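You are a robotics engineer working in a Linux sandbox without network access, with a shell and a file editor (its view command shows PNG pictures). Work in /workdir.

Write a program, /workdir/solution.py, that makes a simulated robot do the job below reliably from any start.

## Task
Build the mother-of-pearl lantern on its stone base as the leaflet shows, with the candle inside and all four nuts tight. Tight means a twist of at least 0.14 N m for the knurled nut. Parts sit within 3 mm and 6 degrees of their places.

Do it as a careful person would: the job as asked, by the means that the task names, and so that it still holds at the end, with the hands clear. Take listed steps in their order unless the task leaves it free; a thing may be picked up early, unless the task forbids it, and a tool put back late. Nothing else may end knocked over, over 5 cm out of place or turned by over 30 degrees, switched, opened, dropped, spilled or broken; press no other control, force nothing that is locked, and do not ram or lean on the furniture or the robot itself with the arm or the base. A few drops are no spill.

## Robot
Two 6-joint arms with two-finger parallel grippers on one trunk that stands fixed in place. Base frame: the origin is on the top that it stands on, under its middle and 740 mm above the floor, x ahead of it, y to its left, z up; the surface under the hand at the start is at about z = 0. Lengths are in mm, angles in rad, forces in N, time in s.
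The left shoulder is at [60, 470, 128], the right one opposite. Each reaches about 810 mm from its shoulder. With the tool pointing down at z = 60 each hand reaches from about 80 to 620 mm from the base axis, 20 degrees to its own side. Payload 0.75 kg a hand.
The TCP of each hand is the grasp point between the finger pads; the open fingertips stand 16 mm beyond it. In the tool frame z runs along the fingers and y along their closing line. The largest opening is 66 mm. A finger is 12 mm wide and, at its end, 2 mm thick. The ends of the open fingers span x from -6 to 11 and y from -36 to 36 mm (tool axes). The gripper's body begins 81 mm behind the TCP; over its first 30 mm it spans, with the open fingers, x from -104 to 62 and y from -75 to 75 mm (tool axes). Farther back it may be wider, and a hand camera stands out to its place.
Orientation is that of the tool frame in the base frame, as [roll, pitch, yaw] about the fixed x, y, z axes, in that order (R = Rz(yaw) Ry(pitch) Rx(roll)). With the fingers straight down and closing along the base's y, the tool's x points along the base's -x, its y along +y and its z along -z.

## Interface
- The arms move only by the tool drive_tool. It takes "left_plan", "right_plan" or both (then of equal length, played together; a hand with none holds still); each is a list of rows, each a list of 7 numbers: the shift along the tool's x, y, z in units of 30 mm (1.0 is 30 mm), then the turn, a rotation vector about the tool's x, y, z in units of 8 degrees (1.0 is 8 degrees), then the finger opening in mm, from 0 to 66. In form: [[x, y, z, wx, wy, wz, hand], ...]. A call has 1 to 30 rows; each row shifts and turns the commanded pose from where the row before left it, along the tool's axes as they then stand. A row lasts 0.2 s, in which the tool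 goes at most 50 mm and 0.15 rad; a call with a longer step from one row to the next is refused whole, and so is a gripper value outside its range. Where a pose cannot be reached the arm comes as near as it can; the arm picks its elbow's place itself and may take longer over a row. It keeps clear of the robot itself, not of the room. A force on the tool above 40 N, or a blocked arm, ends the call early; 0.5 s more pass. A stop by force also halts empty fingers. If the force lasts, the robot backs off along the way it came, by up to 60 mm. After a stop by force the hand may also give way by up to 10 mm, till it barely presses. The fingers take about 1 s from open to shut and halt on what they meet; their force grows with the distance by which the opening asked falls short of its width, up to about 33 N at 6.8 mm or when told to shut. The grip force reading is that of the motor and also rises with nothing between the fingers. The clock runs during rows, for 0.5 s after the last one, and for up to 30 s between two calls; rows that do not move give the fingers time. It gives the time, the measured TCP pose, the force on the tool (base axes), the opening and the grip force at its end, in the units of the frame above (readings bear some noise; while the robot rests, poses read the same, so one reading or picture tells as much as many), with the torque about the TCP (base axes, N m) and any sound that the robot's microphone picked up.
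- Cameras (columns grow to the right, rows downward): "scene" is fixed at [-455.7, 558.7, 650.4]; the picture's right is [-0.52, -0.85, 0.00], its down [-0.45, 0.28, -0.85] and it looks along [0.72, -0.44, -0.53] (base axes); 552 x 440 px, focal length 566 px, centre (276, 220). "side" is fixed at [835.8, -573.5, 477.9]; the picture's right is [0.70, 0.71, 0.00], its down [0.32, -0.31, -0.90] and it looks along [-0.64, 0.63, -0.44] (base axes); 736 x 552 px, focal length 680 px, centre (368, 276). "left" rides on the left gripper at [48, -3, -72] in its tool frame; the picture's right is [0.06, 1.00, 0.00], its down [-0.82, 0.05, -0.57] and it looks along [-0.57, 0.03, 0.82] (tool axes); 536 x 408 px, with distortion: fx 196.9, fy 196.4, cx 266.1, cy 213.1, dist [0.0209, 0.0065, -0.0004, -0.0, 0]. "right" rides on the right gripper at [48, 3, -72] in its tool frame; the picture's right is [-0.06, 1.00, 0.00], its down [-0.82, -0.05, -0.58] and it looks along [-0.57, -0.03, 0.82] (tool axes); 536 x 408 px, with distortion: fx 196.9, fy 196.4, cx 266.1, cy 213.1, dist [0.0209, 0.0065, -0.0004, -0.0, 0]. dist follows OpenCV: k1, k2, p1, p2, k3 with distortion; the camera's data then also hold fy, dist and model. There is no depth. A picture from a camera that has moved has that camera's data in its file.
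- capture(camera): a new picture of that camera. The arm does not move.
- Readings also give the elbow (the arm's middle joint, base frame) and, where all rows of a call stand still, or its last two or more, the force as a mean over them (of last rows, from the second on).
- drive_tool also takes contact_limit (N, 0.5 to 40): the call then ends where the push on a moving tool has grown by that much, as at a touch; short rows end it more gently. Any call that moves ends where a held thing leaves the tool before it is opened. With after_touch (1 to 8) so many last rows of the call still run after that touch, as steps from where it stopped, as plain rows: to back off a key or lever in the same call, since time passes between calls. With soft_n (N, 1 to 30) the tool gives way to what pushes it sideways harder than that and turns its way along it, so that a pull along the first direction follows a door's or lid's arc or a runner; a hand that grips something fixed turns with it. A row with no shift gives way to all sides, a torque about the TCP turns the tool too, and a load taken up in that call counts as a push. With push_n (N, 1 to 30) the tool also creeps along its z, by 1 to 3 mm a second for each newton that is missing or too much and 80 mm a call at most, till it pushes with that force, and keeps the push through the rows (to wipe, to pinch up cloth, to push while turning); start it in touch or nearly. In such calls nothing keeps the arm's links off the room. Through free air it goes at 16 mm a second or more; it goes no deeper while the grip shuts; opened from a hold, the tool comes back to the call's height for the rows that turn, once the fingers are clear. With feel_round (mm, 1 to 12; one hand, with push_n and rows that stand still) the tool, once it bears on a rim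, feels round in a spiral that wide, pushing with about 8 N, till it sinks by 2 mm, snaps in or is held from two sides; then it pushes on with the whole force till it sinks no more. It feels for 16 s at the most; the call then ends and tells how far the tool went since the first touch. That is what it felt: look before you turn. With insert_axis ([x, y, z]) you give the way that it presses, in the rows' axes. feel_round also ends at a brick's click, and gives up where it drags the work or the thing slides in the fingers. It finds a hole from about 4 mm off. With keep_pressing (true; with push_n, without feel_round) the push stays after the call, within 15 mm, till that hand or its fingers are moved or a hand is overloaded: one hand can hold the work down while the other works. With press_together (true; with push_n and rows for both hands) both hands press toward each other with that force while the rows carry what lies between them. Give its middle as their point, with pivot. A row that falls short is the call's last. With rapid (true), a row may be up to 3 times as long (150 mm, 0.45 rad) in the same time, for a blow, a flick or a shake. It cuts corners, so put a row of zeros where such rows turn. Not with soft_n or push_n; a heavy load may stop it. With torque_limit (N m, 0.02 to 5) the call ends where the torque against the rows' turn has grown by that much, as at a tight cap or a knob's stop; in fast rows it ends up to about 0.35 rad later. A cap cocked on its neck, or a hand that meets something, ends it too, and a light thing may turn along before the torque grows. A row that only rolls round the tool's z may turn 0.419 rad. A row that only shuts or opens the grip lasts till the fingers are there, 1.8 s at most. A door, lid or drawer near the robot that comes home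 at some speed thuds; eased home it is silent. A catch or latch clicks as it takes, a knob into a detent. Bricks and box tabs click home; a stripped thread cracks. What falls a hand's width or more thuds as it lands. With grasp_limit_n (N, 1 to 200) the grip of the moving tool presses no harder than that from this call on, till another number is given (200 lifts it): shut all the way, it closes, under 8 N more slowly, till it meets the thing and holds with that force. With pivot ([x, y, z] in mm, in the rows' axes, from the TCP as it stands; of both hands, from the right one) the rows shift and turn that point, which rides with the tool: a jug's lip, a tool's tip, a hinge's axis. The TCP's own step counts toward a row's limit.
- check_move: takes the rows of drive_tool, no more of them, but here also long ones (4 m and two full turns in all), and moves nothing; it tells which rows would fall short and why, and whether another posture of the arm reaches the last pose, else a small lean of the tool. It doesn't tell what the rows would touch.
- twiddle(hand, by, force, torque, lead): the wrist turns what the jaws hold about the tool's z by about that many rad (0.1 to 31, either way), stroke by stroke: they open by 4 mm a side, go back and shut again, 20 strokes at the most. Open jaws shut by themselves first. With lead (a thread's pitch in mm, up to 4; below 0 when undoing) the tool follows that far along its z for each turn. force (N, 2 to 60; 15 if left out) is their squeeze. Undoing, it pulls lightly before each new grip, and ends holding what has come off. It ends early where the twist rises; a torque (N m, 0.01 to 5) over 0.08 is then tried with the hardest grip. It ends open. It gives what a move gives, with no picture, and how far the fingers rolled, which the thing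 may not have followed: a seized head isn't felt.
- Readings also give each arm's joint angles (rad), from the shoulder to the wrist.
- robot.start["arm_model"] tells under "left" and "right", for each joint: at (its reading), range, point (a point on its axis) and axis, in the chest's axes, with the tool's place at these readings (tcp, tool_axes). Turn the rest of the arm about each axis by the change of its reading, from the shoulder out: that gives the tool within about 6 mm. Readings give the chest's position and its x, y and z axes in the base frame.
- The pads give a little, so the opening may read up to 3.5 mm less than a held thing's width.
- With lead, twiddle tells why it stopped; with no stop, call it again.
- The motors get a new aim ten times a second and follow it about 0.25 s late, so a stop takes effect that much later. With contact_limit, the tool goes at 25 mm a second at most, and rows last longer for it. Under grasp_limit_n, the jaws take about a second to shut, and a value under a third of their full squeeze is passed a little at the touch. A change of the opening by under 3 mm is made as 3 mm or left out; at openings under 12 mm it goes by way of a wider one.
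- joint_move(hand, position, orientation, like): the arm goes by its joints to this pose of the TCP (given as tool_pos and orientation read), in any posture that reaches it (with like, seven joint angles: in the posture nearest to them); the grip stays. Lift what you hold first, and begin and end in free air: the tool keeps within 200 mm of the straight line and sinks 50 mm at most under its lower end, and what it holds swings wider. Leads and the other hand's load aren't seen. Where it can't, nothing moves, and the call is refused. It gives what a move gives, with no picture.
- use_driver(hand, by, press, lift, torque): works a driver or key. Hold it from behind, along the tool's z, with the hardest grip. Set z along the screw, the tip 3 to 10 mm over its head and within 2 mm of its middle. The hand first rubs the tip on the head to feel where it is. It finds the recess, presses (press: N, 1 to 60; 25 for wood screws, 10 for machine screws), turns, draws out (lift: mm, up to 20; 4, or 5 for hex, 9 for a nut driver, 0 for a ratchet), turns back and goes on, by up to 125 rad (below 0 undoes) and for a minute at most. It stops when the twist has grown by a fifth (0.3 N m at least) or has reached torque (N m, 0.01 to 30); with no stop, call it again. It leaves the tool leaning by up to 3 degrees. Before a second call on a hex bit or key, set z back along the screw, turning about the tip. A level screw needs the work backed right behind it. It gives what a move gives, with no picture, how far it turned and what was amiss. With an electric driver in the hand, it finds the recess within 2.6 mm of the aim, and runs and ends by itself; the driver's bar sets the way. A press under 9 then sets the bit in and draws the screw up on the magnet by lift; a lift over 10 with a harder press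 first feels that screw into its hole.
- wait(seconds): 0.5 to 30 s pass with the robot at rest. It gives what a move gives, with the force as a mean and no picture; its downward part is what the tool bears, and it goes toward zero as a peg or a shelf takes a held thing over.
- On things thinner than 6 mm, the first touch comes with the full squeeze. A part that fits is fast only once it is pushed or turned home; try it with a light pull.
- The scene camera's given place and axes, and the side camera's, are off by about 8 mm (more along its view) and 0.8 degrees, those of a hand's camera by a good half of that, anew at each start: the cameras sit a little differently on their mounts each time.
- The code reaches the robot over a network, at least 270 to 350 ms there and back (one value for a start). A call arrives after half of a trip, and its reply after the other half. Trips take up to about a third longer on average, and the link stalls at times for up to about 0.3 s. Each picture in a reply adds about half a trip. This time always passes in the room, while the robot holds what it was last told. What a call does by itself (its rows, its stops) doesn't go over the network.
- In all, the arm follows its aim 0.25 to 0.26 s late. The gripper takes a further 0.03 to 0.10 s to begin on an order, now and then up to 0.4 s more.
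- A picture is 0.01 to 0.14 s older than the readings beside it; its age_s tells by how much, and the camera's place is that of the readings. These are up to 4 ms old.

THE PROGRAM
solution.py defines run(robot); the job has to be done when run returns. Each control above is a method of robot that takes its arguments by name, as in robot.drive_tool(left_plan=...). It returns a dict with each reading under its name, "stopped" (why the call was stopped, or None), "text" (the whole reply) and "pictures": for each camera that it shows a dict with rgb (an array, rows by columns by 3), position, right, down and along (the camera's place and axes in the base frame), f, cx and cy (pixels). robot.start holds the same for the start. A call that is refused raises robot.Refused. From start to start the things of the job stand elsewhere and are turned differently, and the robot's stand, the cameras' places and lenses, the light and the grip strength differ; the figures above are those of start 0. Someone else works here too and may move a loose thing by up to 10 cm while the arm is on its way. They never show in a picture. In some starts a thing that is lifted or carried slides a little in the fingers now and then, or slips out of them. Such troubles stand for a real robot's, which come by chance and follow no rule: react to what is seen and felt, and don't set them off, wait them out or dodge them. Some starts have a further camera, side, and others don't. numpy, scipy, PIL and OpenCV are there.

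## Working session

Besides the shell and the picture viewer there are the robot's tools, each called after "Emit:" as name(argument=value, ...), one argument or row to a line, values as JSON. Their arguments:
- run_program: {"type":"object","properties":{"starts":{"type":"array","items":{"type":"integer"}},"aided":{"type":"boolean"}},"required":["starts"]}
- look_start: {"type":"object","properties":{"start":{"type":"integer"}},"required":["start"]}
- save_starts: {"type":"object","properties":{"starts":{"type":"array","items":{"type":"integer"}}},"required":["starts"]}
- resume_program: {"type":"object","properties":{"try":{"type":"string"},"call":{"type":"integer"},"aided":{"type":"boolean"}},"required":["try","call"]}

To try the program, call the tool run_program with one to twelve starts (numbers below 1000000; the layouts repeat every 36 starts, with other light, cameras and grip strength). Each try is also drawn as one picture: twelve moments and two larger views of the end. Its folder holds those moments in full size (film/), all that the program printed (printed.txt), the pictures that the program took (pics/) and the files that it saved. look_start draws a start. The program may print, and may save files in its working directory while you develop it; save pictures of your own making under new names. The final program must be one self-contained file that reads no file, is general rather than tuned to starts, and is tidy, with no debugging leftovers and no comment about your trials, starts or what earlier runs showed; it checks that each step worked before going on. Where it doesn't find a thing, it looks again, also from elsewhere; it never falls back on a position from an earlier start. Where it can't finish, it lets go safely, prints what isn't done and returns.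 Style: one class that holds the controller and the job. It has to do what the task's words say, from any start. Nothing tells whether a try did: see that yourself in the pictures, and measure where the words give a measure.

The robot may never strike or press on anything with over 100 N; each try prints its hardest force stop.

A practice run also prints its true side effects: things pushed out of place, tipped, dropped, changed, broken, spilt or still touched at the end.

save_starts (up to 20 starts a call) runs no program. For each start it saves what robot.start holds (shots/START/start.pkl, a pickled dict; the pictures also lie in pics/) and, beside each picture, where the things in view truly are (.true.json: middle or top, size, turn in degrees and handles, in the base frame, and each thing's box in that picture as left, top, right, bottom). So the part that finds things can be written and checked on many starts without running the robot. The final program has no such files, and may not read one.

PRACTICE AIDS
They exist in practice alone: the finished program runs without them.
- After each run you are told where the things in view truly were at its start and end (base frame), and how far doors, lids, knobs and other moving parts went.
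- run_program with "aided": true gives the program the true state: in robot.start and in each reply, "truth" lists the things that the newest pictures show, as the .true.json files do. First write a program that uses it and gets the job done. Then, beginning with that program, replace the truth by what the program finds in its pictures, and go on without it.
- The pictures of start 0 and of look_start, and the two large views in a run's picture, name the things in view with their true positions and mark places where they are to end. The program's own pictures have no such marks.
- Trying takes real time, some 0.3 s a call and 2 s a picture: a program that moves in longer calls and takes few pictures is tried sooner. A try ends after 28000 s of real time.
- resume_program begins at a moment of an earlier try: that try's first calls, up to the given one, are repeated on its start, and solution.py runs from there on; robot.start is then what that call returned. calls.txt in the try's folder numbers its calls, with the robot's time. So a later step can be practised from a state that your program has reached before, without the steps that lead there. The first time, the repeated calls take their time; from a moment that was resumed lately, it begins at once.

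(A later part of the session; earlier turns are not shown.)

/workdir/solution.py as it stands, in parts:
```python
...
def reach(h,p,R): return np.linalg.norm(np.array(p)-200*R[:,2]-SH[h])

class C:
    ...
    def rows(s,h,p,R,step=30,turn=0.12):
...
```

View /workdir/tmp/a.jpg

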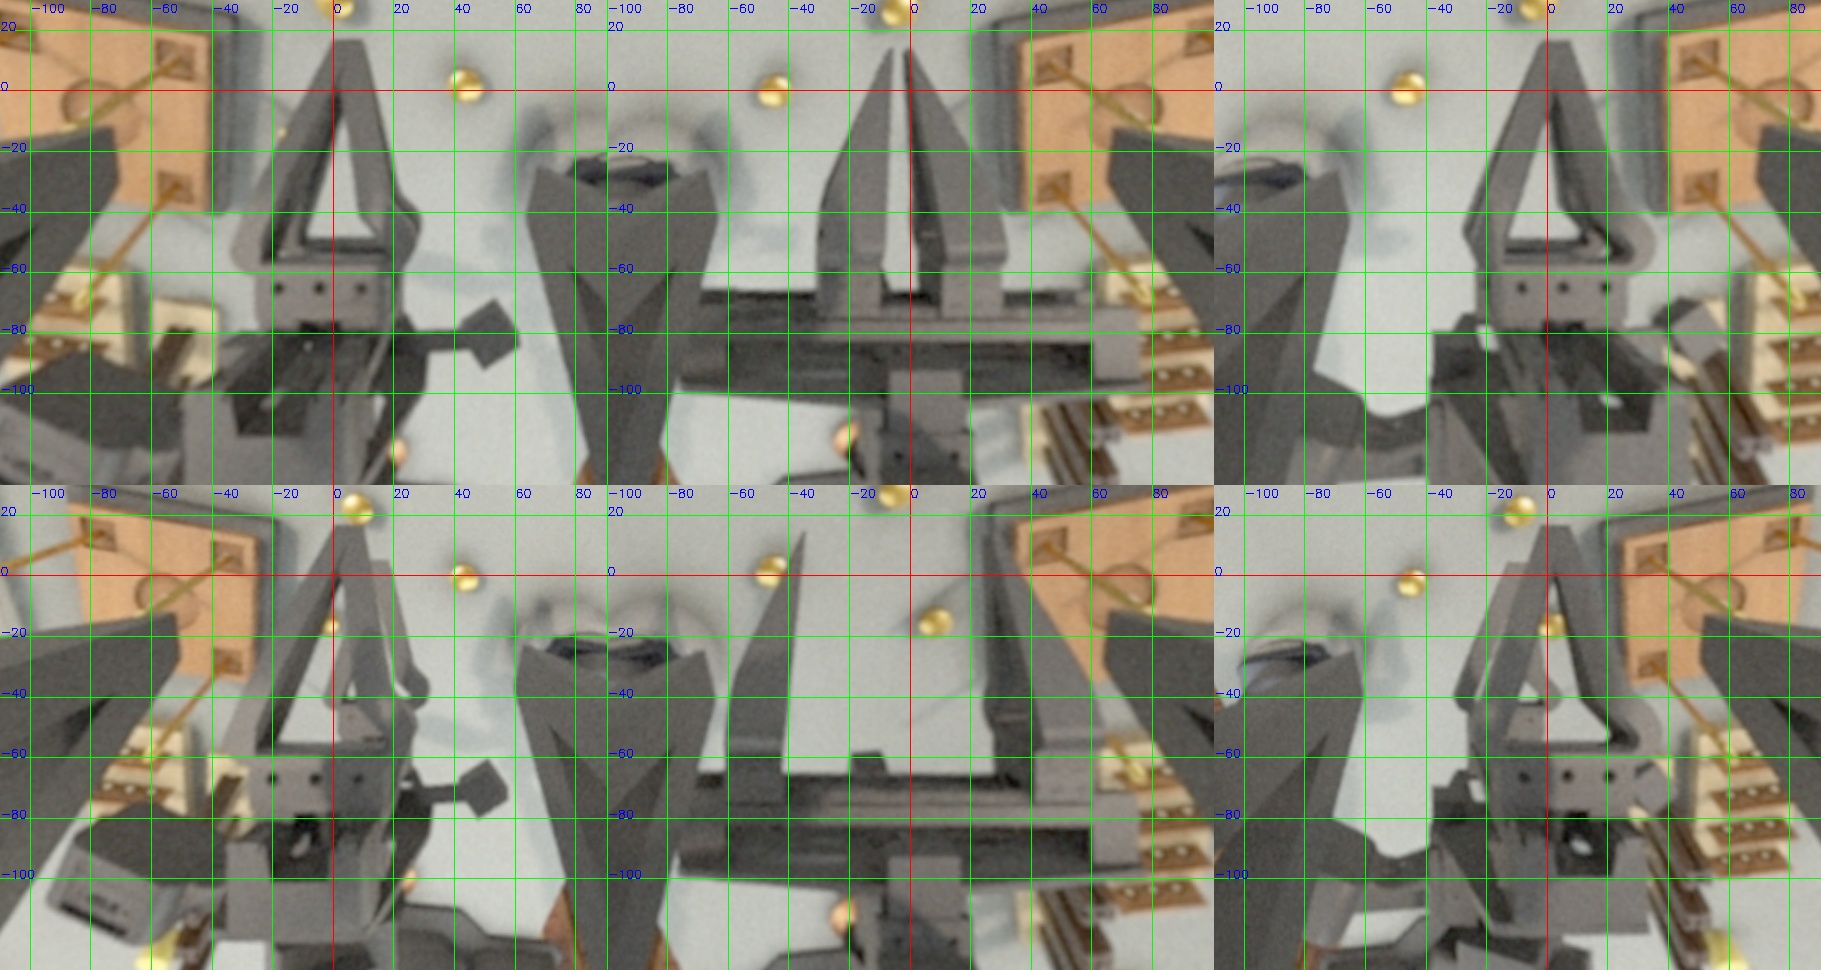

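```bash
cd /workdir
cat > exp.py <<'EOF'
import numpy as np, pickle
from scipy.spatial.transform import Rotation as Rot
inv=np.linalg.inv
def pose(p=(0,0,0),R=None):
    T=np.eye(4); T[:3,3]=p
    if R is not None: T[:3,:3]=R
    return T
def Rz(a): c,s=np.cos(a),np.sin(a); return np.array([[c,-s,0],[s,c,0],[0,0,1]])
def Ry(a): c,s=np.cos(a),np.sin(a); return np.array([[c,0,s],[0,1,0],[-s,0,c]])
SH={'left':np.array([60,470,128.]),'right':np.array([60,-470,128.])}
U,B,F,H=np.hypot(60,300),np.arctan2(60,300),300,199.8
def fk(h,q):
    R2=Rz(q[0])@Ry(q[1]);R3=R2@Ry(q[2]);R6=R3@Rz(q[3])@Ry(q[4])@Rz(q[5])
    return pose(SH[h]+R2@[60,0,300]+R3[:,2]*F+R6[:,2]*H,R6)
def ik(h,T):
    w=T[:3,3]-H*T[:3,2]-SH[h]; g=np.arccos((w@w-U*U-F*F)/(2*U*F)); q0=np.arctan2(w[1],w[0])
    q1=np.arctan2(np.hypot(w[0],w[1]),w[2])-np.arctan2(F*np.sin(g),U+F*np.cos(g))-B
    M=(Rz(q0)@Ry(q1+g+B)).T@T[:3,:3]
    return np.array([q0,q1,g+B,np.arctan2(M[1,2],M[0,2]),np.arccos(M[2,2]),np.arctan2(M[2,1],-M[2,0])])
def ori(az,t): return Rz(np.radians(az))@Ry(np.pi-np.radians(t))
def rv(R): return Rot.from_matrix(R).as_rotvec()
class C:
    def __init__(s,r):
        s.r=r;s.last=r.start; s.aim={h:s.read(h) for h in SH}; s.lag={h:np.array([[3,12,9,5,5,5],[3,18,9,5,5,5]])*1e-3 for h in SH}; s.log=[]
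    def read(s,h): return pose(s.last[h+'_tool_pos'],Rot.from_euler('xyz',s.last[h+'_orientation']).as_matrix())
    def go(s,h,T,n,tag,hold=0,lead=0):
        q0=ik(h,s.read(h)); q1=ik(h,T); d=np.where(abs(q1-q0)>0.0007,np.sign(q1-q0),0)
        o=np.where(d>0,s.lag[h][0],s.lag[h][1])*d; rows=[]; o0=ik(h,s.aim[h])-q0
        cm=[q0+o0+(o-o0)*0.85]*lead+[q0+(q1-q0)*np.sin(np.pi/2*(i+1)/n)+o for i in range(n)]
        cm+=[cm[-1]]*hold
        for q in cm:
            A=fk(h,q); rel=inv(s.aim[h])@A; s.aim[h]=A; rows.append([*(rel[:3,3]/30),*(rv(rel[:3,:3])/np.radians(8)),66])
        s.last=s.r.drive_tool(**{h+'_plan':rows}); Tm=s.read(h); qm=ik(h,Tm)
        for j in range(6):
            if d[j]: k=int(d[j]<0); s.lag[h][k,j]+=0.7*(d[j]*(cm[-1][j]-qm[j])-s.lag[h][k,j])
        f=lambda v,n=0:' '.join('%4.*f'%(n,x) for x in v)
        e=(Tm-T)@[0,0,60,1]
        print(tag,f(e[:3],1),'| dq',f(np.clip((q1-q0)*1e3,-99,99)),'| e',f((qm-q1)*1e3),'| lag',f((cm[-1]-qm)*1e3))
        s.log.append(dict(tag=tag,h=h,q0=q0,q1=q1,qm=qm,cm=cm[-1],e=e[:3],r={k:v for k,v in s.last.items()}))
def run(robot):
    c=C(robot); rng=np.random.default_rng(1)
    c.go('right',pose([250,-330,240],ori(30,0)),16,'park')
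    h='left'
    for k,(n,hold,lead) in enumerate([(1,0,0),(3,0,1),(3,2,1),(6,0,1)]*2):
        p=np.array([300,60,205.])+rng.uniform(-20,20,3); R=ori(-90,10 if k<4 else 0)
        c.go(h,pose(p+[0,0,25],R),26 if k==0 else 6,'far%d'%k)
        c.go(h,pose(p,R),4,'dwn%d'%k)
        for i in range(4): c.go(h,pose(p,R),n,'fix%d'%k,hold,lead)
        for i in range(2): p=p-[0,0,5]; c.go(h,pose(p,R),n,'stp%d'%k,hold,lead)
    pickle.dump(c.log,open('log.pkl','wb'))
EOF
cp exp.py solution.py
```

```text
(no output)
```

Emit:
run_program(
  starts=[0],
)

```text
start 0: the program ran to its end; ended at 120 s after 65 calls; force stops 0; side effects: none; picture: runs/007_start0/film.png
truly, at the start (base frame, mm): candle cup middle [158.0, 177.0, 10.0], turned -43.0 degrees; pillar candle middle [370.0, 475.0, 20.0], turned -20.0 degrees; corner post middle [293.0, 359.0, 64.0], turned -91.0 degrees; corner post middle [292.0, 305.0, 64.0], turned -91.0 degrees; corner post middle [290.0, 251.0, 64.0], turned -91.0 degrees; corner post middle [289.0, 197.0, 64.0], turned -91.0 degrees; carved panel middle [380.0, 304.0, 25.0], turned 0.0 degrees; carved panel middle [380.0, 258.0, 25.0], turned 0.0 degrees; carved panel middle [380.0, 212.0, 25.0], turned 0.0 degrees; carved panel middle [380.0, 166.0, 25.0], turned 0.0 degrees; shell pane middle [379.0, -128.0, 34.0], turned -4.0 degrees; shell pane middle [376.0, -174.0, 34.0], turned -4.0 degrees; shell pane middle [373.0, -220.0, 34.0], turned -4.0 degrees; shell pane middle [370.0, -266.0, 34.0], turned -4.0 degrees; top frame middle [232.0, -315.0, 19.0], turned -79.0 degrees; copper cowl middle [118.0, 323.0, 26.0], turned 162.0 degrees
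truly, at the end (base frame, mm): candle cup middle [158.0, 177.0, 10.0], turned -43.0 degrees; pillar candle middle [370.0, 475.0, 20.0], turned -20.0 degrees; corner post middle [293.0, 359.0, 64.0], turned -91.0 degrees; corner post middle [292.0, 305.0, 64.0], turned -91.0 degrees; corner post middle [290.0, 251.0, 64.0], turned -91.0 degrees; corner post middle [289.0, 197.0, 64.0], turned -91.0 degrees; carved panel middle [380.0, 304.0, 25.0], turned 0.0 degrees; carved panel middle [380.0, 258.0, 25.0], turned 0.0 degrees; carved panel middle [380.0, 212.0, 25.0], turned 0.0 degrees; carved panel middle [380.0, 166.0, 25.0], turned 0.0 degrees; shell pane middle [379.0, -128.0, 34.0], turned -4.0 degrees; shell pane middle [376.0, -174.0, 34.0], turned -4.0 degrees; shell pane middle [373.0, -220.0, 34.0], turned -4.0 degrees; shell pane middle [370.0, -266.0, 34.0], turned -4.0 degrees; top frame middle [232.0, -315.0, 19.0], turned -79.0 degrees; copper cowl middle [118.0, 323.0, 26.0], turned 162.0 degrees
fix5  0.6 -1.0  0.5 | dq   -1    3   -4   -1    7    2 | e    0   -4    5   -0   -9   -0 | lag   -0   15  -13   -5   11    4
fix5  0.1  0.6  0.4 | dq   -0    4   -5    0    9    0 | e    0   -3    4    1   -1    2 | lag   -0   17  -15   -1   10   -2
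stp5 -0.2  0.5 -3.7 | dq   -0    1   16   -1  -17   -2 | e   -2    6    2    3    0    0 | lag    2   10    5   -8   -3   -2
stp5 -1.3  0.1 -1.2 | dq    2   -8   17   -3  -18   -0 | e   -1    7   -7   -1    9    0 | lag    5  -33   12   -5  -12   -0
far6 -1.1  0.9  3.2 | dq  -12  -16  -99    1   99  -13 | e   -2   -4   -5    1    8    0 | lag    2  -27  -10   -3    1   -2
dwn6 -0.7 -0.2 -0.2 | dq    2  -18   99   -1  -99   -0 | e   -1   -7   12   -1  -10    1 | lag    5  -21   -2   -5    0   -1
fix6  0.3  0.4  0.5 | dq    1    7  -12    1   10   -1 | e    2   -4    5   -1   -4   -1 | lag    3   16  -16   -2    7    1
fix6  0.8 -0.1 -0.0 | dq   -2    4   -5    1    4    1 | e    3    1   -1   -2   -0    0 | lag   -1   14  -13    0    7    3
fix6  0.1  0.9 -1.2 | dq   -3   -1    1    2    0   -0 | e    2    2    1   -1    2   -0 | lag   -3  -25    1    1   -2    0
fix6  0.4 -0.9  2.4 | dq   -2   -2   -1    1   -2    0 | e   -1   -2   -5    2    0   -3 | lag   -1  -23   -8   -1   -3    3
stp6  0.1 -0.1 -0.2 | dq    1   -1   26   -2  -19    3 | e    0   -4    6   -0   -6   -2 | lag    4  -20   -5   -5    3    6
stp6  0.2 -0.2  0.5 | dq   -0    1   14    0  -12    2 | e   -1   -3    2    2   -3    1 | lag    1   17   -6   -2    5    4
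far7 -0.6  0.2 -2.8 | dq   16    9  -99   -2   99   14 | e   -2    1    8    1   -4    2 | lag    5   15  -18   -6   11    3
dwn7 -0.6 -0.1  1.0 | dq    2  -25   99   -1  -95   -2 | e   -1    6  -12   -1   12   -2 | lag    5  -26    7   -5   -8    0
fix7 -0.2 -0.2  0.1 | dq    1   -6   12    1  -12    2 | e   -1   -1    1    1   -1    1 | lag    1  -24    3   -2   -4    3
fix7 -0.7  2.4 -1.2 | dq    1    1   -1   -1    1   -1 | e    0   -1    5    1    5    2 | lag    5    1   -5   -6    4   -2
fix7  1.3 -2.4  0.8 | dq   -0    1   -5   -1   -5   -2 | e   -0    6  -12    1   -0   -1 | lag    0   10   -4   -7   -4    0
fix7 -0.5  0.2  0.2 | dq    0   -6   12   -1    0    1 | e   -0   -4    5   -1   -3   -0 | lag    0  -21   -2    1    3    0
stp7 -0.1 -0.6  1.7 | dq    0    0   17    1  -16    0 | e   -0    1   -8   -1    5   -1 | lag    0   -1    7   -0   -8    1
stp7 -0.3 -0.2  0.2 | dq    0   -4   29    1  -23    1 | e   -1    3   -5   -0    5    1 | lag    1  -25   10   -0  -12   -1
```

```bash
cd /workdir; head -42 runs/007_start0/printed.txt
```

```text
park  0.2 -0.4  0.4 | dq  -99  -99   99   -0  -52  -99 | e   -7   -7    4    5   -6   -9 | lag    4  -11    5   -5    1    4
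far0 -1.3  0.3 -3.9 | dq  -72  -99   99  -99  -99   99 | e   -2    6    3    0    1    1 | lag   -1  -24    6   -5   -6    4
dwn0 -0.3  0.2  0.7 | dq    2   -5   78   -1  -84    8 | e    1   -1   -0   -3    2    3 | lag    2  -21    7   -2   -8    1
fix0  2.4  0.4  0.6 | dq   -1    1    0    3   -2   -3 | e    2   -1    0    5   -4   -3 | lag   -3   13   -0   -0   -3   -2
fix0  1.4 -0.5  0.2 | dq   -2    1   -0   -5    4    3 | e    1   -0    1    1   -5   -1 | lag   -4   13   -1   -4   10    4
fix0 -1.7  1.2 -0.4 | dq   -1    0   -1   -1    5    1 | e   -2   -1    2    0    6    1 | lag   -2    1   -2   -4    3    2
fix0 -0.0  0.2  0.3 | dq    2    1   -2   -0   -6   -1 | e    0    0   -1   -0    2    2 | lag    2   -0   -8    0   -6   -5
stp0  0.7  0.6 -0.6 | dq   -0    1   16   -0  -18   -0 | e    1   -1    3    1   -2    1 | lag   -1   14    4   -1   -3   -1
stp0 -1.2 -0.3 -0.2 | dq   -1    2   12   -2  -14    1 | e   -3   -2    3    2   -2   -2 | lag    1   15    2   -6   -2    4
far1 -0.6  0.9 -1.6 | dq    4   99  -99    1   99  -19 | e   -1   -4   12    1   -6    4 | lag    2   19  -20    1   11   -8
dwn1 -0.7 -0.4 -1.0 | dq    1   -4   85   -1  -81    5 | e   -0   -0    4   -3   -4    5 | lag    0  -21   -1   -3    1   -2
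fix1  0.2  0.1  2.0 | dq    0    0   -4    3    4   -5 | e   -1   -0   -6    2    6   -3 | lag    1    0  -10   -1    3   -4
fix1  0.0 -0.1  1.2 | dq    1    0    6   -2   -6    3 | e   -0    1   -6    0    5   -2 | lag    0   -1    6   -3   -5    2
fix1  0.2 -0.2  0.9 | dq    0   -1    6   -0   -5    2 | e   -1    1   -4    2    3   -3 | lag    1  -22    8   -2   -6    4
fix1 -0.5  0.5  0.1 | dq    1   -1    4   -2   -3    3 | e   -1   -0   -1    1    3   -2 | lag    3  -21    8   -5   -8    5
stp1  0.1  0.2  0.8 | dq    1   -0   18   -1  -20    4 | e    1   -2    1   -1    0   -2 | lag    2    2    7   -3   -8    7
stp1  0.9 -0.3 -3.2 | dq   -1    2   17    1  -17    4 | e   -0    3    6    2   -9    0 | lag   -0   15    1   -2    1    6
far2  0.6  0.6 -0.8 | dq   -4  -16  -99   -1   99  -17 | e   -0    4   -4    3    5   -5 | lag   -0  -25   -8   -3    0    0
dwn2  0.4 -0.2  0.9 | dq    0  -13   99   -4  -92   14 | e    1    3   -9    0    7    2 | lag   -1  -27   12   -4   -9    4
fix2  0.0  1.1 -0.4 | dq   -1   -3    9   -0   -7   -2 | e   -1   -5    8    4   -5   -4 | lag    1  -22    1   -4   -2    3
fix2  0.4  0.1 -1.9 | dq    1    5   -8   -4    5    4 | e   -0    3    1    2   -1    4 | lag    2   12  -10   -6    3    1
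fix2  0.1 -0.8  1.3 | dq    0   -3   -1   -2    1   -4 | e   -1    3   -9   -0    6    5 | lag    1  -26   -1   -5   -3   -3
fix2 -0.1  0.4  0.8 | dq    1   -3    9    0   -6   -5 | e   -0   -6    8    1   -6   -0 | lag    0  -19   -4   -1    3   -1
stp2 -0.2  0.6 -1.1 | dq    0    6   10   -1  -11    2 | e    1   -0    4   -1   -1    3 | lag   -1   14   -6   -4    2   -1
stp2  0.4 -0.2  1.4 | dq   -1   -0   13    1  -16   -1 | e   -0    0   -5    1    3   -1 | lag    0   -0    0   -1   -2   -0
far3  2.3 -1.2  0.4 | dq  -44  -99   42    6   58  -50 | e    1   -2    3    3  -12    1 | lag   -1  -19   -4   -4   10   -1
dwn3  0.7 -0.8  1.4 | dq   -1   -1   84   -4  -73    7 | e   -0   -3    0    1   -4   -1 | lag   -0  -16   -4   -5    4    1
fix3 -0.6  0.4 -0.2 | dq    0    3   -0   -1    4    1 | e   -1   -1    2    1    0   -1 | lag    1   14   -2   -6    6    2
fix3 -0.2 -0.1 -2.1 | dq    1    1   -2   -1   -0    1 | e   -2    3    2    2   -2   -2 | lag    4   11   -6   -2    2    3
fix3 -1.0  1.0 -2.0 | dq    2   -3   -2   -2    2    2 | e    1    3    2   -3    4    2 | lag    3  -20   -7   -2    3    1
fix3 -1.0  0.8 -0.6 | dq   -1   -3   -2    3   -4   -2 | e    0   -1    4   -2    1    1 | lag   -1  -18  -10   -1    2   -2
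stp3  0.3  0.3  2.3 | dq   -0    2   13    2  -17    1 | e    1    1   -9    0   10   -0 | lag   -1   11    6   -2   -8    2
stp3  0.6  0.0  2.1 | dq   -1   -0   25   -1  -26    2 | e    1    0   -7   -1    7   -1 | lag   -1   -0   10    1  -12    3
far4 -0.6  0.2  0.5 | dq  -16   99  -99   92   99  -25 | e    1   -4    4   -3   -2   -2 | lag   -1   15  -13    1    6    0
dwn4  0.2  0.4 -4.1 | dq   -1   -4   91    3  -86    2 | e    0    0   13    2  -12    2 | lag   -1  -18   -5   -1    3    1
fix4  0.5  0.4 -0.6 | dq   -0   -0  -13   -2   12   -2 | e    1   -1    4    1   -4    2 | lag   -1    1  -16   -5    9   -3
fix4 -0.2  0.1  1.5 | dq   -1    1   -4   -1    4   -2 | e   -1   -1   -4    1    4    1 | lag    1   15  -11   -5    4   -3
fix4  0.7 -0.5 -0.2 | dq    1    1    4   -1   -4   -1 | e   -0    2   -3    1   -0   -5 | lag    0   -2    2   -1   -1    2
fix4 -0.4  1.2 -1.0 | dq    0   -2    3   -1    0    5 | e   -0    1    2    2    3   -1 | lag    0  -19   -1   -6   -3    3
stp4 -0.5 -0.3  1.7 | dq    0   -2   16   -2  -20    1 | e   -1    1   -7   -1    7   -3 | lag    1  -20    7   -4   -8    5
stp4 -0.4 -0.2 -0.2 | dq    1   -1   24    1  -24    3 | e   -0    1   -1   -1    1    5 | lag    0  -21    5    1   -6   -0
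far5  0.3 -0.0 -0.3 | dq  -18   99  -99    1   99  -23 | e   -1    4   -5    3    4    4 | lag    0   10   -6   -3    1   -3
```

```bash
cd /workdir && ls -la && cat util.py && cat lib0.py
```

```text
total 92
drwxr-xr-x  7 agent agent 4096 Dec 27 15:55 .
drwxr-xr-x 22 root  root  4096 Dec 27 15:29 ..
-rw-r--r--  1 agent agent 4496 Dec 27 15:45 boot.py
-rw-r--r--  1 agent agent  937 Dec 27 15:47 boot2.py
-rw-r--r--  1 agent agent 1303 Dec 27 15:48 boot3.py
-rw-r--r--  1 agent agent 1833 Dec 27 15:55 carve.py
-rw-r--r--  1 agent agent 2922 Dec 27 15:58 exp.py
-rw-r--r--  1 agent agent 3288 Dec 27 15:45 geo0.py
-rw-r--r--  1 agent agent 2225 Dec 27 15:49 kin0.py
-rw-r--r--  1 agent agent  843 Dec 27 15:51 kin1.py
-rw-r--r--  1 agent agent 2608 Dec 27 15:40 lib0.py
drwxr-xr-x  2 agent agent 4096 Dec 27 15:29 pics
drwxr-xr-x  7 agent agent 4096 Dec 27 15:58 runs
drwxr-xr-x 38 agent agent 4096 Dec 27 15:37 shots
-rw-r--r--  1 agent agent  289 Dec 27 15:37 show.py
-rw-r--r--  1 agent agent 2922 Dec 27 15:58 solution.py
drwxr-xr-x  3 agent agent 4096 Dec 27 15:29 start0
drwxr-xr-x  2 agent agent 4096 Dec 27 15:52 tmp
-rw-r--r--  1 agent agent  891 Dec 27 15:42 util.py
-rw-r--r--  1 agent agent 5431 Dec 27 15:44 vis0.py
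import pickle, cv2, numpy as np
def load(run): return pickle.load(open(f'/workdir/runs/{run}/log.pkl','rb'))
def pics(run): return [e for e in load(run) if e['kind']=='pic']
def bgr(e): return np.ascontiguousarray(e['pic']['rgb'][:,:,::-1])
def montage(ims,cols,out,labels=None,scale=1):
    ims=[i.copy() for i in ims]
    if scale!=1: ims=[cv2.resize(i,None,fx=scale,fy=scale,interpolation=cv2.INTER_CUBIC if scale>1 else cv2.INTER_AREA) for i in ims]
    H=max(i.shape[0] for i in ims); W=max(i.shape[1] for i in ims)
    ims=[cv2.copyMakeBorder(i,0,H-i.shape[0],0,W-i.shape[1],cv2.BORDER_CONSTANT) for i in ims]
    if labels is not None:
        for i,l in zip(ims,labels): cv2.putText(i,str(l),(4,16),0,0.55,(0,255,255),1,cv2.LINE_AA)
    while len(ims)%cols: ims.append(np.zeros_like(ims[0]))
    cv2.imwrite(out,np.vstack([np.hstack(ims[r:r+cols]) for r in range(0,len(ims),cols)]))
import numpy as np, time, pickle
from scipy.spatial.transform import Rotation as Rot

def Rz(a): return Rot.from_euler('z',a).as_matrix()
def Ry(a): return Rot.from_euler('y',a).as_matrix()
def Rx(a): return Rot.from_euler('x',a).as_matrix()
DOWN=np.diag([-1.,1,-1])
rad=np.radians
def ori(az,tilt): return Rz(rad(az))@Ry(-rad(tilt))@DOWN
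SH={'left':np.array([60,470,128.]),'right':np.array([60,-470,128.])}
def reach(h,p,R): return np.linalg.norm(np.array(p)-200*R[:,2]-SH[h])

class C:
    def __init__(s,robot):
        s.r=robot; s.last=robot.start; s.cmd={h:s.pose(h) for h in('left','right')}; s.op={'left':66,'right':66}; s.log=[]; s.n=0
    def pose(s,h):
        return np.array(s.last[h+'_tool_pos'],float),Rot.from_euler('xyz',s.last[h+'_orientation']).as_matrix()
    def rows(s,h,p,R,step=30,turn=0.12):
        p0,R0=s.cmd[h]; p=np.array(p,float)
        rv=Rot.from_matrix(R0.T@R).as_rotvec()
        n=int(max(1,np.ceil(np.linalg.norm(p-p0)/step),np.ceil(np.linalg.norm(rv)/turn)))
        rows=[];Rc=R0
        for i in range(n):
            rows.append(list(Rc.T@(p-p0)/n/30)+list(rv/n/np.radians(8))+[s.op[h]])
            Rc=Rc@Rot.from_rotvec(rv/n).as_matrix()
        s.cmd[h]=(p,R)
        return rows
    def send(s,h,rows,tag='',**kw):
        s.last=s.r.drive_tool(**{h+'_plan':rows},**kw)
        s.report(h,tag)
    def report(s,h,tag=''):
        p,R=s.cmd[h]
        pm,Rm=s.pose(h)
        extra=[l for l in s.last['text'].split('\n') if not l.startswith(('left_','right_','time','chest')) and 'joints allow' not in l]
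        print(tag,h,p.round(1),'err',(pm-p).round(1),np.degrees(Rot.from_matrix(Rm@R.T).as_rotvec()).round(2),s.last['stopped'],'t',s.last['time_s'],s.last[h+'_ft_force'],s.last[h+'_opening'],extra or '')
        s.log.append(dict(kind='move',tag=tag,hand=h,cmd=s.cmd[h],r={k:v for k,v in s.last.items() if k!='truth'}))
    def move(s,h,p,R=None,step=30,turn=0.12,tag='',hold=0,**kw):
        if R is None: R=s.cmd[h][1]
        if reach(h,p,R)>600: print('SKIP',h,p,reach(h,p,R)); return False
        rows=s.rows(h,p,R,step,turn)+[[0]*6+[s.op[h]]]*hold
        while rows:
            s.send(h,rows[:30],tag,**kw); rows=rows[30:]
        return True
    def grip(s,h,w,**kw):
        s.op[h]=w; s.send(h,[[0]*6+[w]],'grip',**kw)
    def cap(s,c,tag=''):
        s.last=s.r.wait(seconds=0.5)
        r=s.r.capture(camera=c); s.log.append(dict(kind='pic',tag=tag,cam=c,pic=r['pictures'][c],r={k:v for k,v in s.last.items() if k!='truth'},truth=r.get('truth')))
        print('pic',s.n,c,tag); s.n+=1
    def save(s): pickle.dump(s.log,open('log.pkl','wb'))
```

```bash
cd /workdir && cat vis0.py && cat geo0.py
```

```text
import numpy as np, cv2
from types import SimpleNamespace as NS
from scipy.spatial.transform import Rotation as Rot
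from scipy.spatial import ConvexHull
from scipy.ndimage import map_coordinates, gaussian_filter1d
def pose(p=(0,0,0),R=None):
    T=np.eye(4); T[:3,3]=p
    if R is not None: T[:3,:3]=R
    return T
def turn(v): return Rot.from_rotvec(v).as_matrix()
def planar(x,y,yaw,z=0): return pose((x,y,z),turn([0,0,yaw]))
def step(d): return pose(d[:3],turn(d[3:]))
def unstep(T): return np.r_[T[:3,3],Rot.from_matrix(T[:3,:3]).as_rotvec()]
inv=np.linalg.inv
def apply(T,X): return np.asarray(X,float)@T[:3,:3].T+T[:3,3]
def cam_pose(pic):
    R=np.column_stack([pic['right'],pic['down'],pic['along']]); u,_,v=np.linalg.svd(R)
    return pose(pic['position'],u@v)
def project(pic,C):
    z=np.maximum(C[...,2],1e-3); x=C[...,0]/z; y=C[...,1]/z
    k1,k2,p1,p2,k3=pic.get('dist',np.zeros(5)); r=np.minimum(x*x+y*y,6); k=1+r*(k1+r*(k2+r*k3))
    return np.stack([pic['cx']+pic['f']*(x*k+2*p1*x*y+p2*(r+2*x*x)),pic['cy']+pic.get('fy',pic['f'])*(y*k+p1*(r+2*y*y)+2*p2*x*y)],-1)
def rays(pic,uv):
    K=np.array([[pic['f'],0,pic['cx']],[0,pic.get('fy',pic['f']),pic['cy']],[0,0,1.]])
    n=cv2.undistortPoints(np.asarray(uv,float).reshape(-1,1,2),K,np.array(pic.get('dist',np.zeros(5)),float)).reshape(-1,2)
    return np.c_[n,np.ones(len(n))]
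class Shape:
    def __init__(s): s.P=[];s.T=[];s.solids=[];s.rounds=[]
    def line(s,a,b,n=6):
        a=np.array(a,float);b=np.array(b,float); t=(np.arange(n)+.5)/n
        s.P+=list(a+np.outer(t,b-a)); s.T+=[(b-a)/np.linalg.norm(b-a)]*n
    def loop(s,poly,z,n=6):
        for a,b in zip(poly,np.roll(poly,-1,0)): s.line([*a,z],[*b,z],n)
    def circle(s,x,y,z,r,n=24):
        for a in np.arange(n)*2*np.pi/n: s.P.append([x+r*np.cos(a),y+r*np.sin(a),z]); s.T.append([-np.sin(a),np.cos(a),0])
    def solid(s,pts,mat=0):
        e=ConvexHull(pts).equations; e=e[np.unique(e.round(4)+0.0,axis=0,return_index=True)[1]]; s.solids.append((e,mat))
    def box(s,x,y,a,b,z0,z1,n=10,bottom=True,up=2):
        r=rect(x,y,a,b); s.loop(r,z1,n)
        if bottom: s.loop(r,z0,n)
        if up:
            for c in r: s.line([*c,z0],[*c,z1],up)
        s.solid([[*c,z] for c in r for z in(z0,z1)])
    def cone(s,x,y,r0,z0,r1,z1,n=6):
        s.rounds.append((x,y,r0,z0,r1,z1,n)); a=np.arange(16)*np.pi/8
        s.solid([[x+r*np.cos(t),y+r*np.sin(t),z] for t in a for r,z in((r0,z0),(r1,z1))])
    def outline(s,eye):
        P=[np.reshape(s.P,(-1,3))];T=[np.reshape(s.T,(-1,3))]
        for x,y,r0,z0,r1,z1,n in s.rounds:
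            e=eye-[x,y,0]; re=r0+(r1-r0)*(e[2]-z0)/(z1-z0); c=np.clip(re/max(np.hypot(e[0],e[1]),1e-6),-1,1)
            for sg in(-1,1):
                a=np.arctan2(e[1],e[0])+sg*np.arccos(c); u=np.array([np.cos(a),np.sin(a),0])
                A=np.array([x,y,z0])+r0*u;B=np.array([x,y,z1])+r1*u
                P.append(A+np.outer((np.arange(n)+.5)/n,B-A)); T.append(np.tile((B-A)/np.linalg.norm(B-A),(n,1)))
        return np.vstack(P),np.vstack(T)
def rect(x,y,a,b): return np.array([[x-a/2,y-b/2],[x+a/2,y-b/2],[x+a/2,y+b/2],[x-a/2,y+b/2]])
def cast(bodies,D):
    """bodies: (shape, camera<-body); depth of first hit along rays D"""
    best=np.full(len(D),np.inf)
    for sh,T in bodies:
        Ti=inv(T); o=Ti[:3,3]; d=D@Ti[:3,:3].T
        for e,m in sh.solids:
            a=e[:,:3]@o+e[:,3]; b=d@e[:,:3].T; t=-a/np.where(abs(b)<1e-9,1e-9,b)
            t0=np.where(b<0,t,-1e9).max(1); t1=np.where(b>=0,t,1e9).min(1)
            best=np.where((t0<t1)&(t0>0)&(t0<best),t0,best)
    return best
def finger_mask(pic):
    im=pic['rgb'].astype(float); g=cv2.GaussianBlur(im,(0,0),1.2)
    m=((g.max(2)<85)&(g.max(2)-g.min(2)<16)).astype(np.uint8); m[:170]=0
    m[300:]=1
    return cv2.dilate(m,np.ones((7,7)))>0
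def measure(pic,sh,T,bodies,rng,mask):
    P,Tn=sh.outline(inv(T)[:3,3]); C=apply(T,P); uv=project(pic,C); t=project(pic,apply(T,P+0.1*Tn))-uv
    L=np.linalg.norm(t,axis=1); t/=L[:,None]+1e-12; n=np.c_[-t[:,1],t[:,0]]
    H,W=pic['rgb'].shape[:2]
    ok=(C[:,2]>15)&(uv[:,0]>4)&(uv[:,0]<W-5)&(uv[:,1]>4)&(uv[:,1]<H-5)&(L>0.025)
    i=np.flatnonzero(ok)
    if len(i): i=i[~mask[uv[i,1].astype(int),uv[i,0].astype(int)]]
    if len(i): i=i[cast(bodies,C[i]/C[i,2:])>C[i,2]-0.8]
    if not len(i): return i,np.zeros((0,2)),np.zeros((0,2)),np.zeros(0),np.zeros((0,2))
    s=np.arange(-rng-1.5,rng+1.6,0.25); img=pic['rgb'].astype(np.float32)
    prof=0
    for k in(-1,0,1):
        xy=(uv[i]+k*t[i])[:,None]+s[None,:,None]*n[i,None]
        prof=prof+cv2.remap(img,xy[...,0].astype(np.float32),xy[...,1].astype(np.float32),cv2.INTER_CUBIC,borderMode=cv2.BORDER_REPLICATE)/3
    g=np.linalg.norm(gaussian_filter1d(prof,2.5,axis=1,order=1),axis=2)*4
    pk=np.zeros_like(g); pk[:,1:-1]=np.where((g[:,1:-1]>g[:,:-2])&(g[:,1:-1]>=g[:,2:]),g[:,1:-1],0)
    sc=np.sqrt(pk)*np.exp(-0.5*(s/(rng*0.6))**2)*(abs(s)<=rng); j=np.clip(sc.argmax(1),1,len(s)-2); r=np.arange(len(i))
    a,b,c=g[r,j-1],g[r,j],g[r,j+1]; off=s[j]+0.25*np.clip(0.5*(a-c)/(a-2*b+c-1e-9),-1,1)
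    w=np.clip((pk[r,j]-5)/20,0,1)
    return i,uv[i]+off[:,None]*n[i],n[i],w,uv[i]
def draw(pic,pts,scale=3,col=(0,255,0),im=None):
    if im is None: im=cv2.resize(np.ascontiguousarray(pic['rgb'][:,:,::-1]),None,fx=scale,fy=scale,interpolation=cv2.INTER_CUBIC)
    for u,v in pts: cv2.circle(im,(int(((u+.5)*scale-.5)*16),int(((v+.5)*scale-.5)*16)),20,col,-1,cv2.LINE_AA,4)
    return im
from vis0 import *
G=dict(stone=148,stone_h=20,wood=128,wood_h=32,rod=44,rod_r=3,tip=150,sock=24,rec=24,sock_d=5,rec_d=5,
 pr_l=216,pr_w=50,pr_h=12,gw=7,gd=4,bore=4.2, nr_l=184,nr_w=92,nr_h=18, sr_l=184,sr_w=92,sr_h=18, fh=25,fr=44,fb=4.2,
 cup_in=19, nut_r=11,nut_h=19,nut_n=8,nut_nr=7.5,cowl_z=10)
def base(g):
    s=Shape(); s.box(0,0,g['stone'],g['stone'],0,g['stone_h'],n=12,bottom=True,up=0); s.box(0,0,g['wood'],g['wood'],g['stone_h'],g['wood_h'],n=20)
    s.circle(0,0,g['wood_h'],g['rec'],32)
    for a in(-1,1):
        for b in(-1,1):
            x,y=a*g['rod'],b*g['rod']; s.loop(rect(x,y,g['sock'],g['sock']),g['wood_h'],4); s.cone(x,y,g['rod_r'],g['wood_h'],g['rod_r'],g['tip']-2,14); s.circle(x,y,g['tip'],2,8)
    return s
def post(g):
    s=Shape(); w,d=g['gw']/2,11-g['gd']; q=np.array([[11,-11],[11,-w],[d,-w],[d,w],[11,w]])
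    poly=np.vstack([q@turn([0,0,k*np.pi/2])[:2,:2].T for k in range(4)]); s.loop(poly,104,2); s.circle(0,0,104,g['bore'],12)
    for c in poly[::5]: s.line([*c,0],[*c,104],10)
    s.loop(rect(0,0,22,22),0,2)
    s.solid([[*c,z] for c in rect(0,0,22,22) for z in(0,104)]); return s
def slab(a,b,h,n=14):
    s=Shape(); s.box(0,0,a,b,0,h,n=0 or 1,bottom=False); s.P=[];s.T=[]
    r=rect(0,0,a,b)
    for z in(0,h):
        for p,q in zip(r,np.roll(r,-1,0)): s.line([*p,z],[*q,z],max(1,int(np.linalg.norm(p-q)/6)))
    for c in r: s.line([*c,0],[*c,h],max(2,int(h/6)))
    return s
def frame(g):
    s=slab(120,120,10); s.circle(0,0,10,g['fh'],32)
    for a in(-1,1):
        for b in(-1,1): s.circle(a*g['fr'],b*g['fr'],10,g['fb'],8)
    return s
def cup(g):
    s=Shape(); s.cone(0,0,23,0,23,20,2); s.circle(0,0,20,23); s.circle(0,0,0,23); s.circle(0,0,20,g['cup_in']); return s
def candle(g):
    s=Shape(); s.cone(0,0,18,0,18,40,5); s.circle(0,0,40,18); s.circle(0,0,0,18); return s
def cowl(g):
    s=Shape(); s.circle(0,0,g['cowl_z'],36,32); s.cone(0,0,36,g['cowl_z'],10,30,2); s.cone(0,0,7,30,7,51,2); return s
def nut(g):
    s=Shape(); s.cone(0,0,g['nut_nr'],0,g['nut_nr'],g['nut_n'],2); s.cone(0,0,g['nut_r'],g['nut_n'],g['nut_r'],g['nut_h'],2)
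    s.circle(0,0,0,g['nut_nr'],12);s.circle(0,0,g['nut_n'],g['nut_r'],16);s.circle(0,0,g['nut_h'],g['nut_r'],16); return s
rad=np.radians
O=dict(base=[326,-3,0],postrack=[291,278,rad(-91.4)],panelrack=[380,235,rad(90)],panerack=[374.5,-197,rad(86.3)],frame=[232,-315,rad(-79)],cup=[158,177,0],candle=[370,475,0],cowl=[118,323,0])
def world(g,o):
    B=[(base(g),planar(*o['base']))]
    T=planar(*o['postrack']); B.append((slab(g['pr_l'],g['pr_w'],g['pr_h']),T)); p=post(g)
    B+=[(p,T@pose((54*(k-1.5),0,12))) for k in range(4)]
    T=planar(*o['panelrack']); B.append((slab(g['nr_l'],g['nr_w'],g['nr_h']),T)); p=slab(4,72,40)
    B+=[(p,T@pose((46*(k-1.5),0,5))) for k in range(4)]
    T=planar(*o['panerack']); B.append((slab(g['sr_l'],g['sr_w'],g['sr_h']),T)); p=slab(4,72,58)
    B+=[(p,T@pose((46*(k-1.5),0,5))) for k in range(4)]
    B+=[(frame(g),planar(*o['frame'],14)),(cup(g),planar(*o['cup'])),(candle(g),planar(*o['candle'])),(cowl(g),planar(*o['cowl']))]
    return B
def visible(pic,Tc,B):
    mask=finger_mask(pic) if 'dist' in pic else np.zeros(pic['rgb'].shape[:2],bool)
    bodies=[(s,inv(Tc)@T) for s,T in B]
    return [measure(pic,s,T,bodies,3,mask) for s,T in bodies]
```

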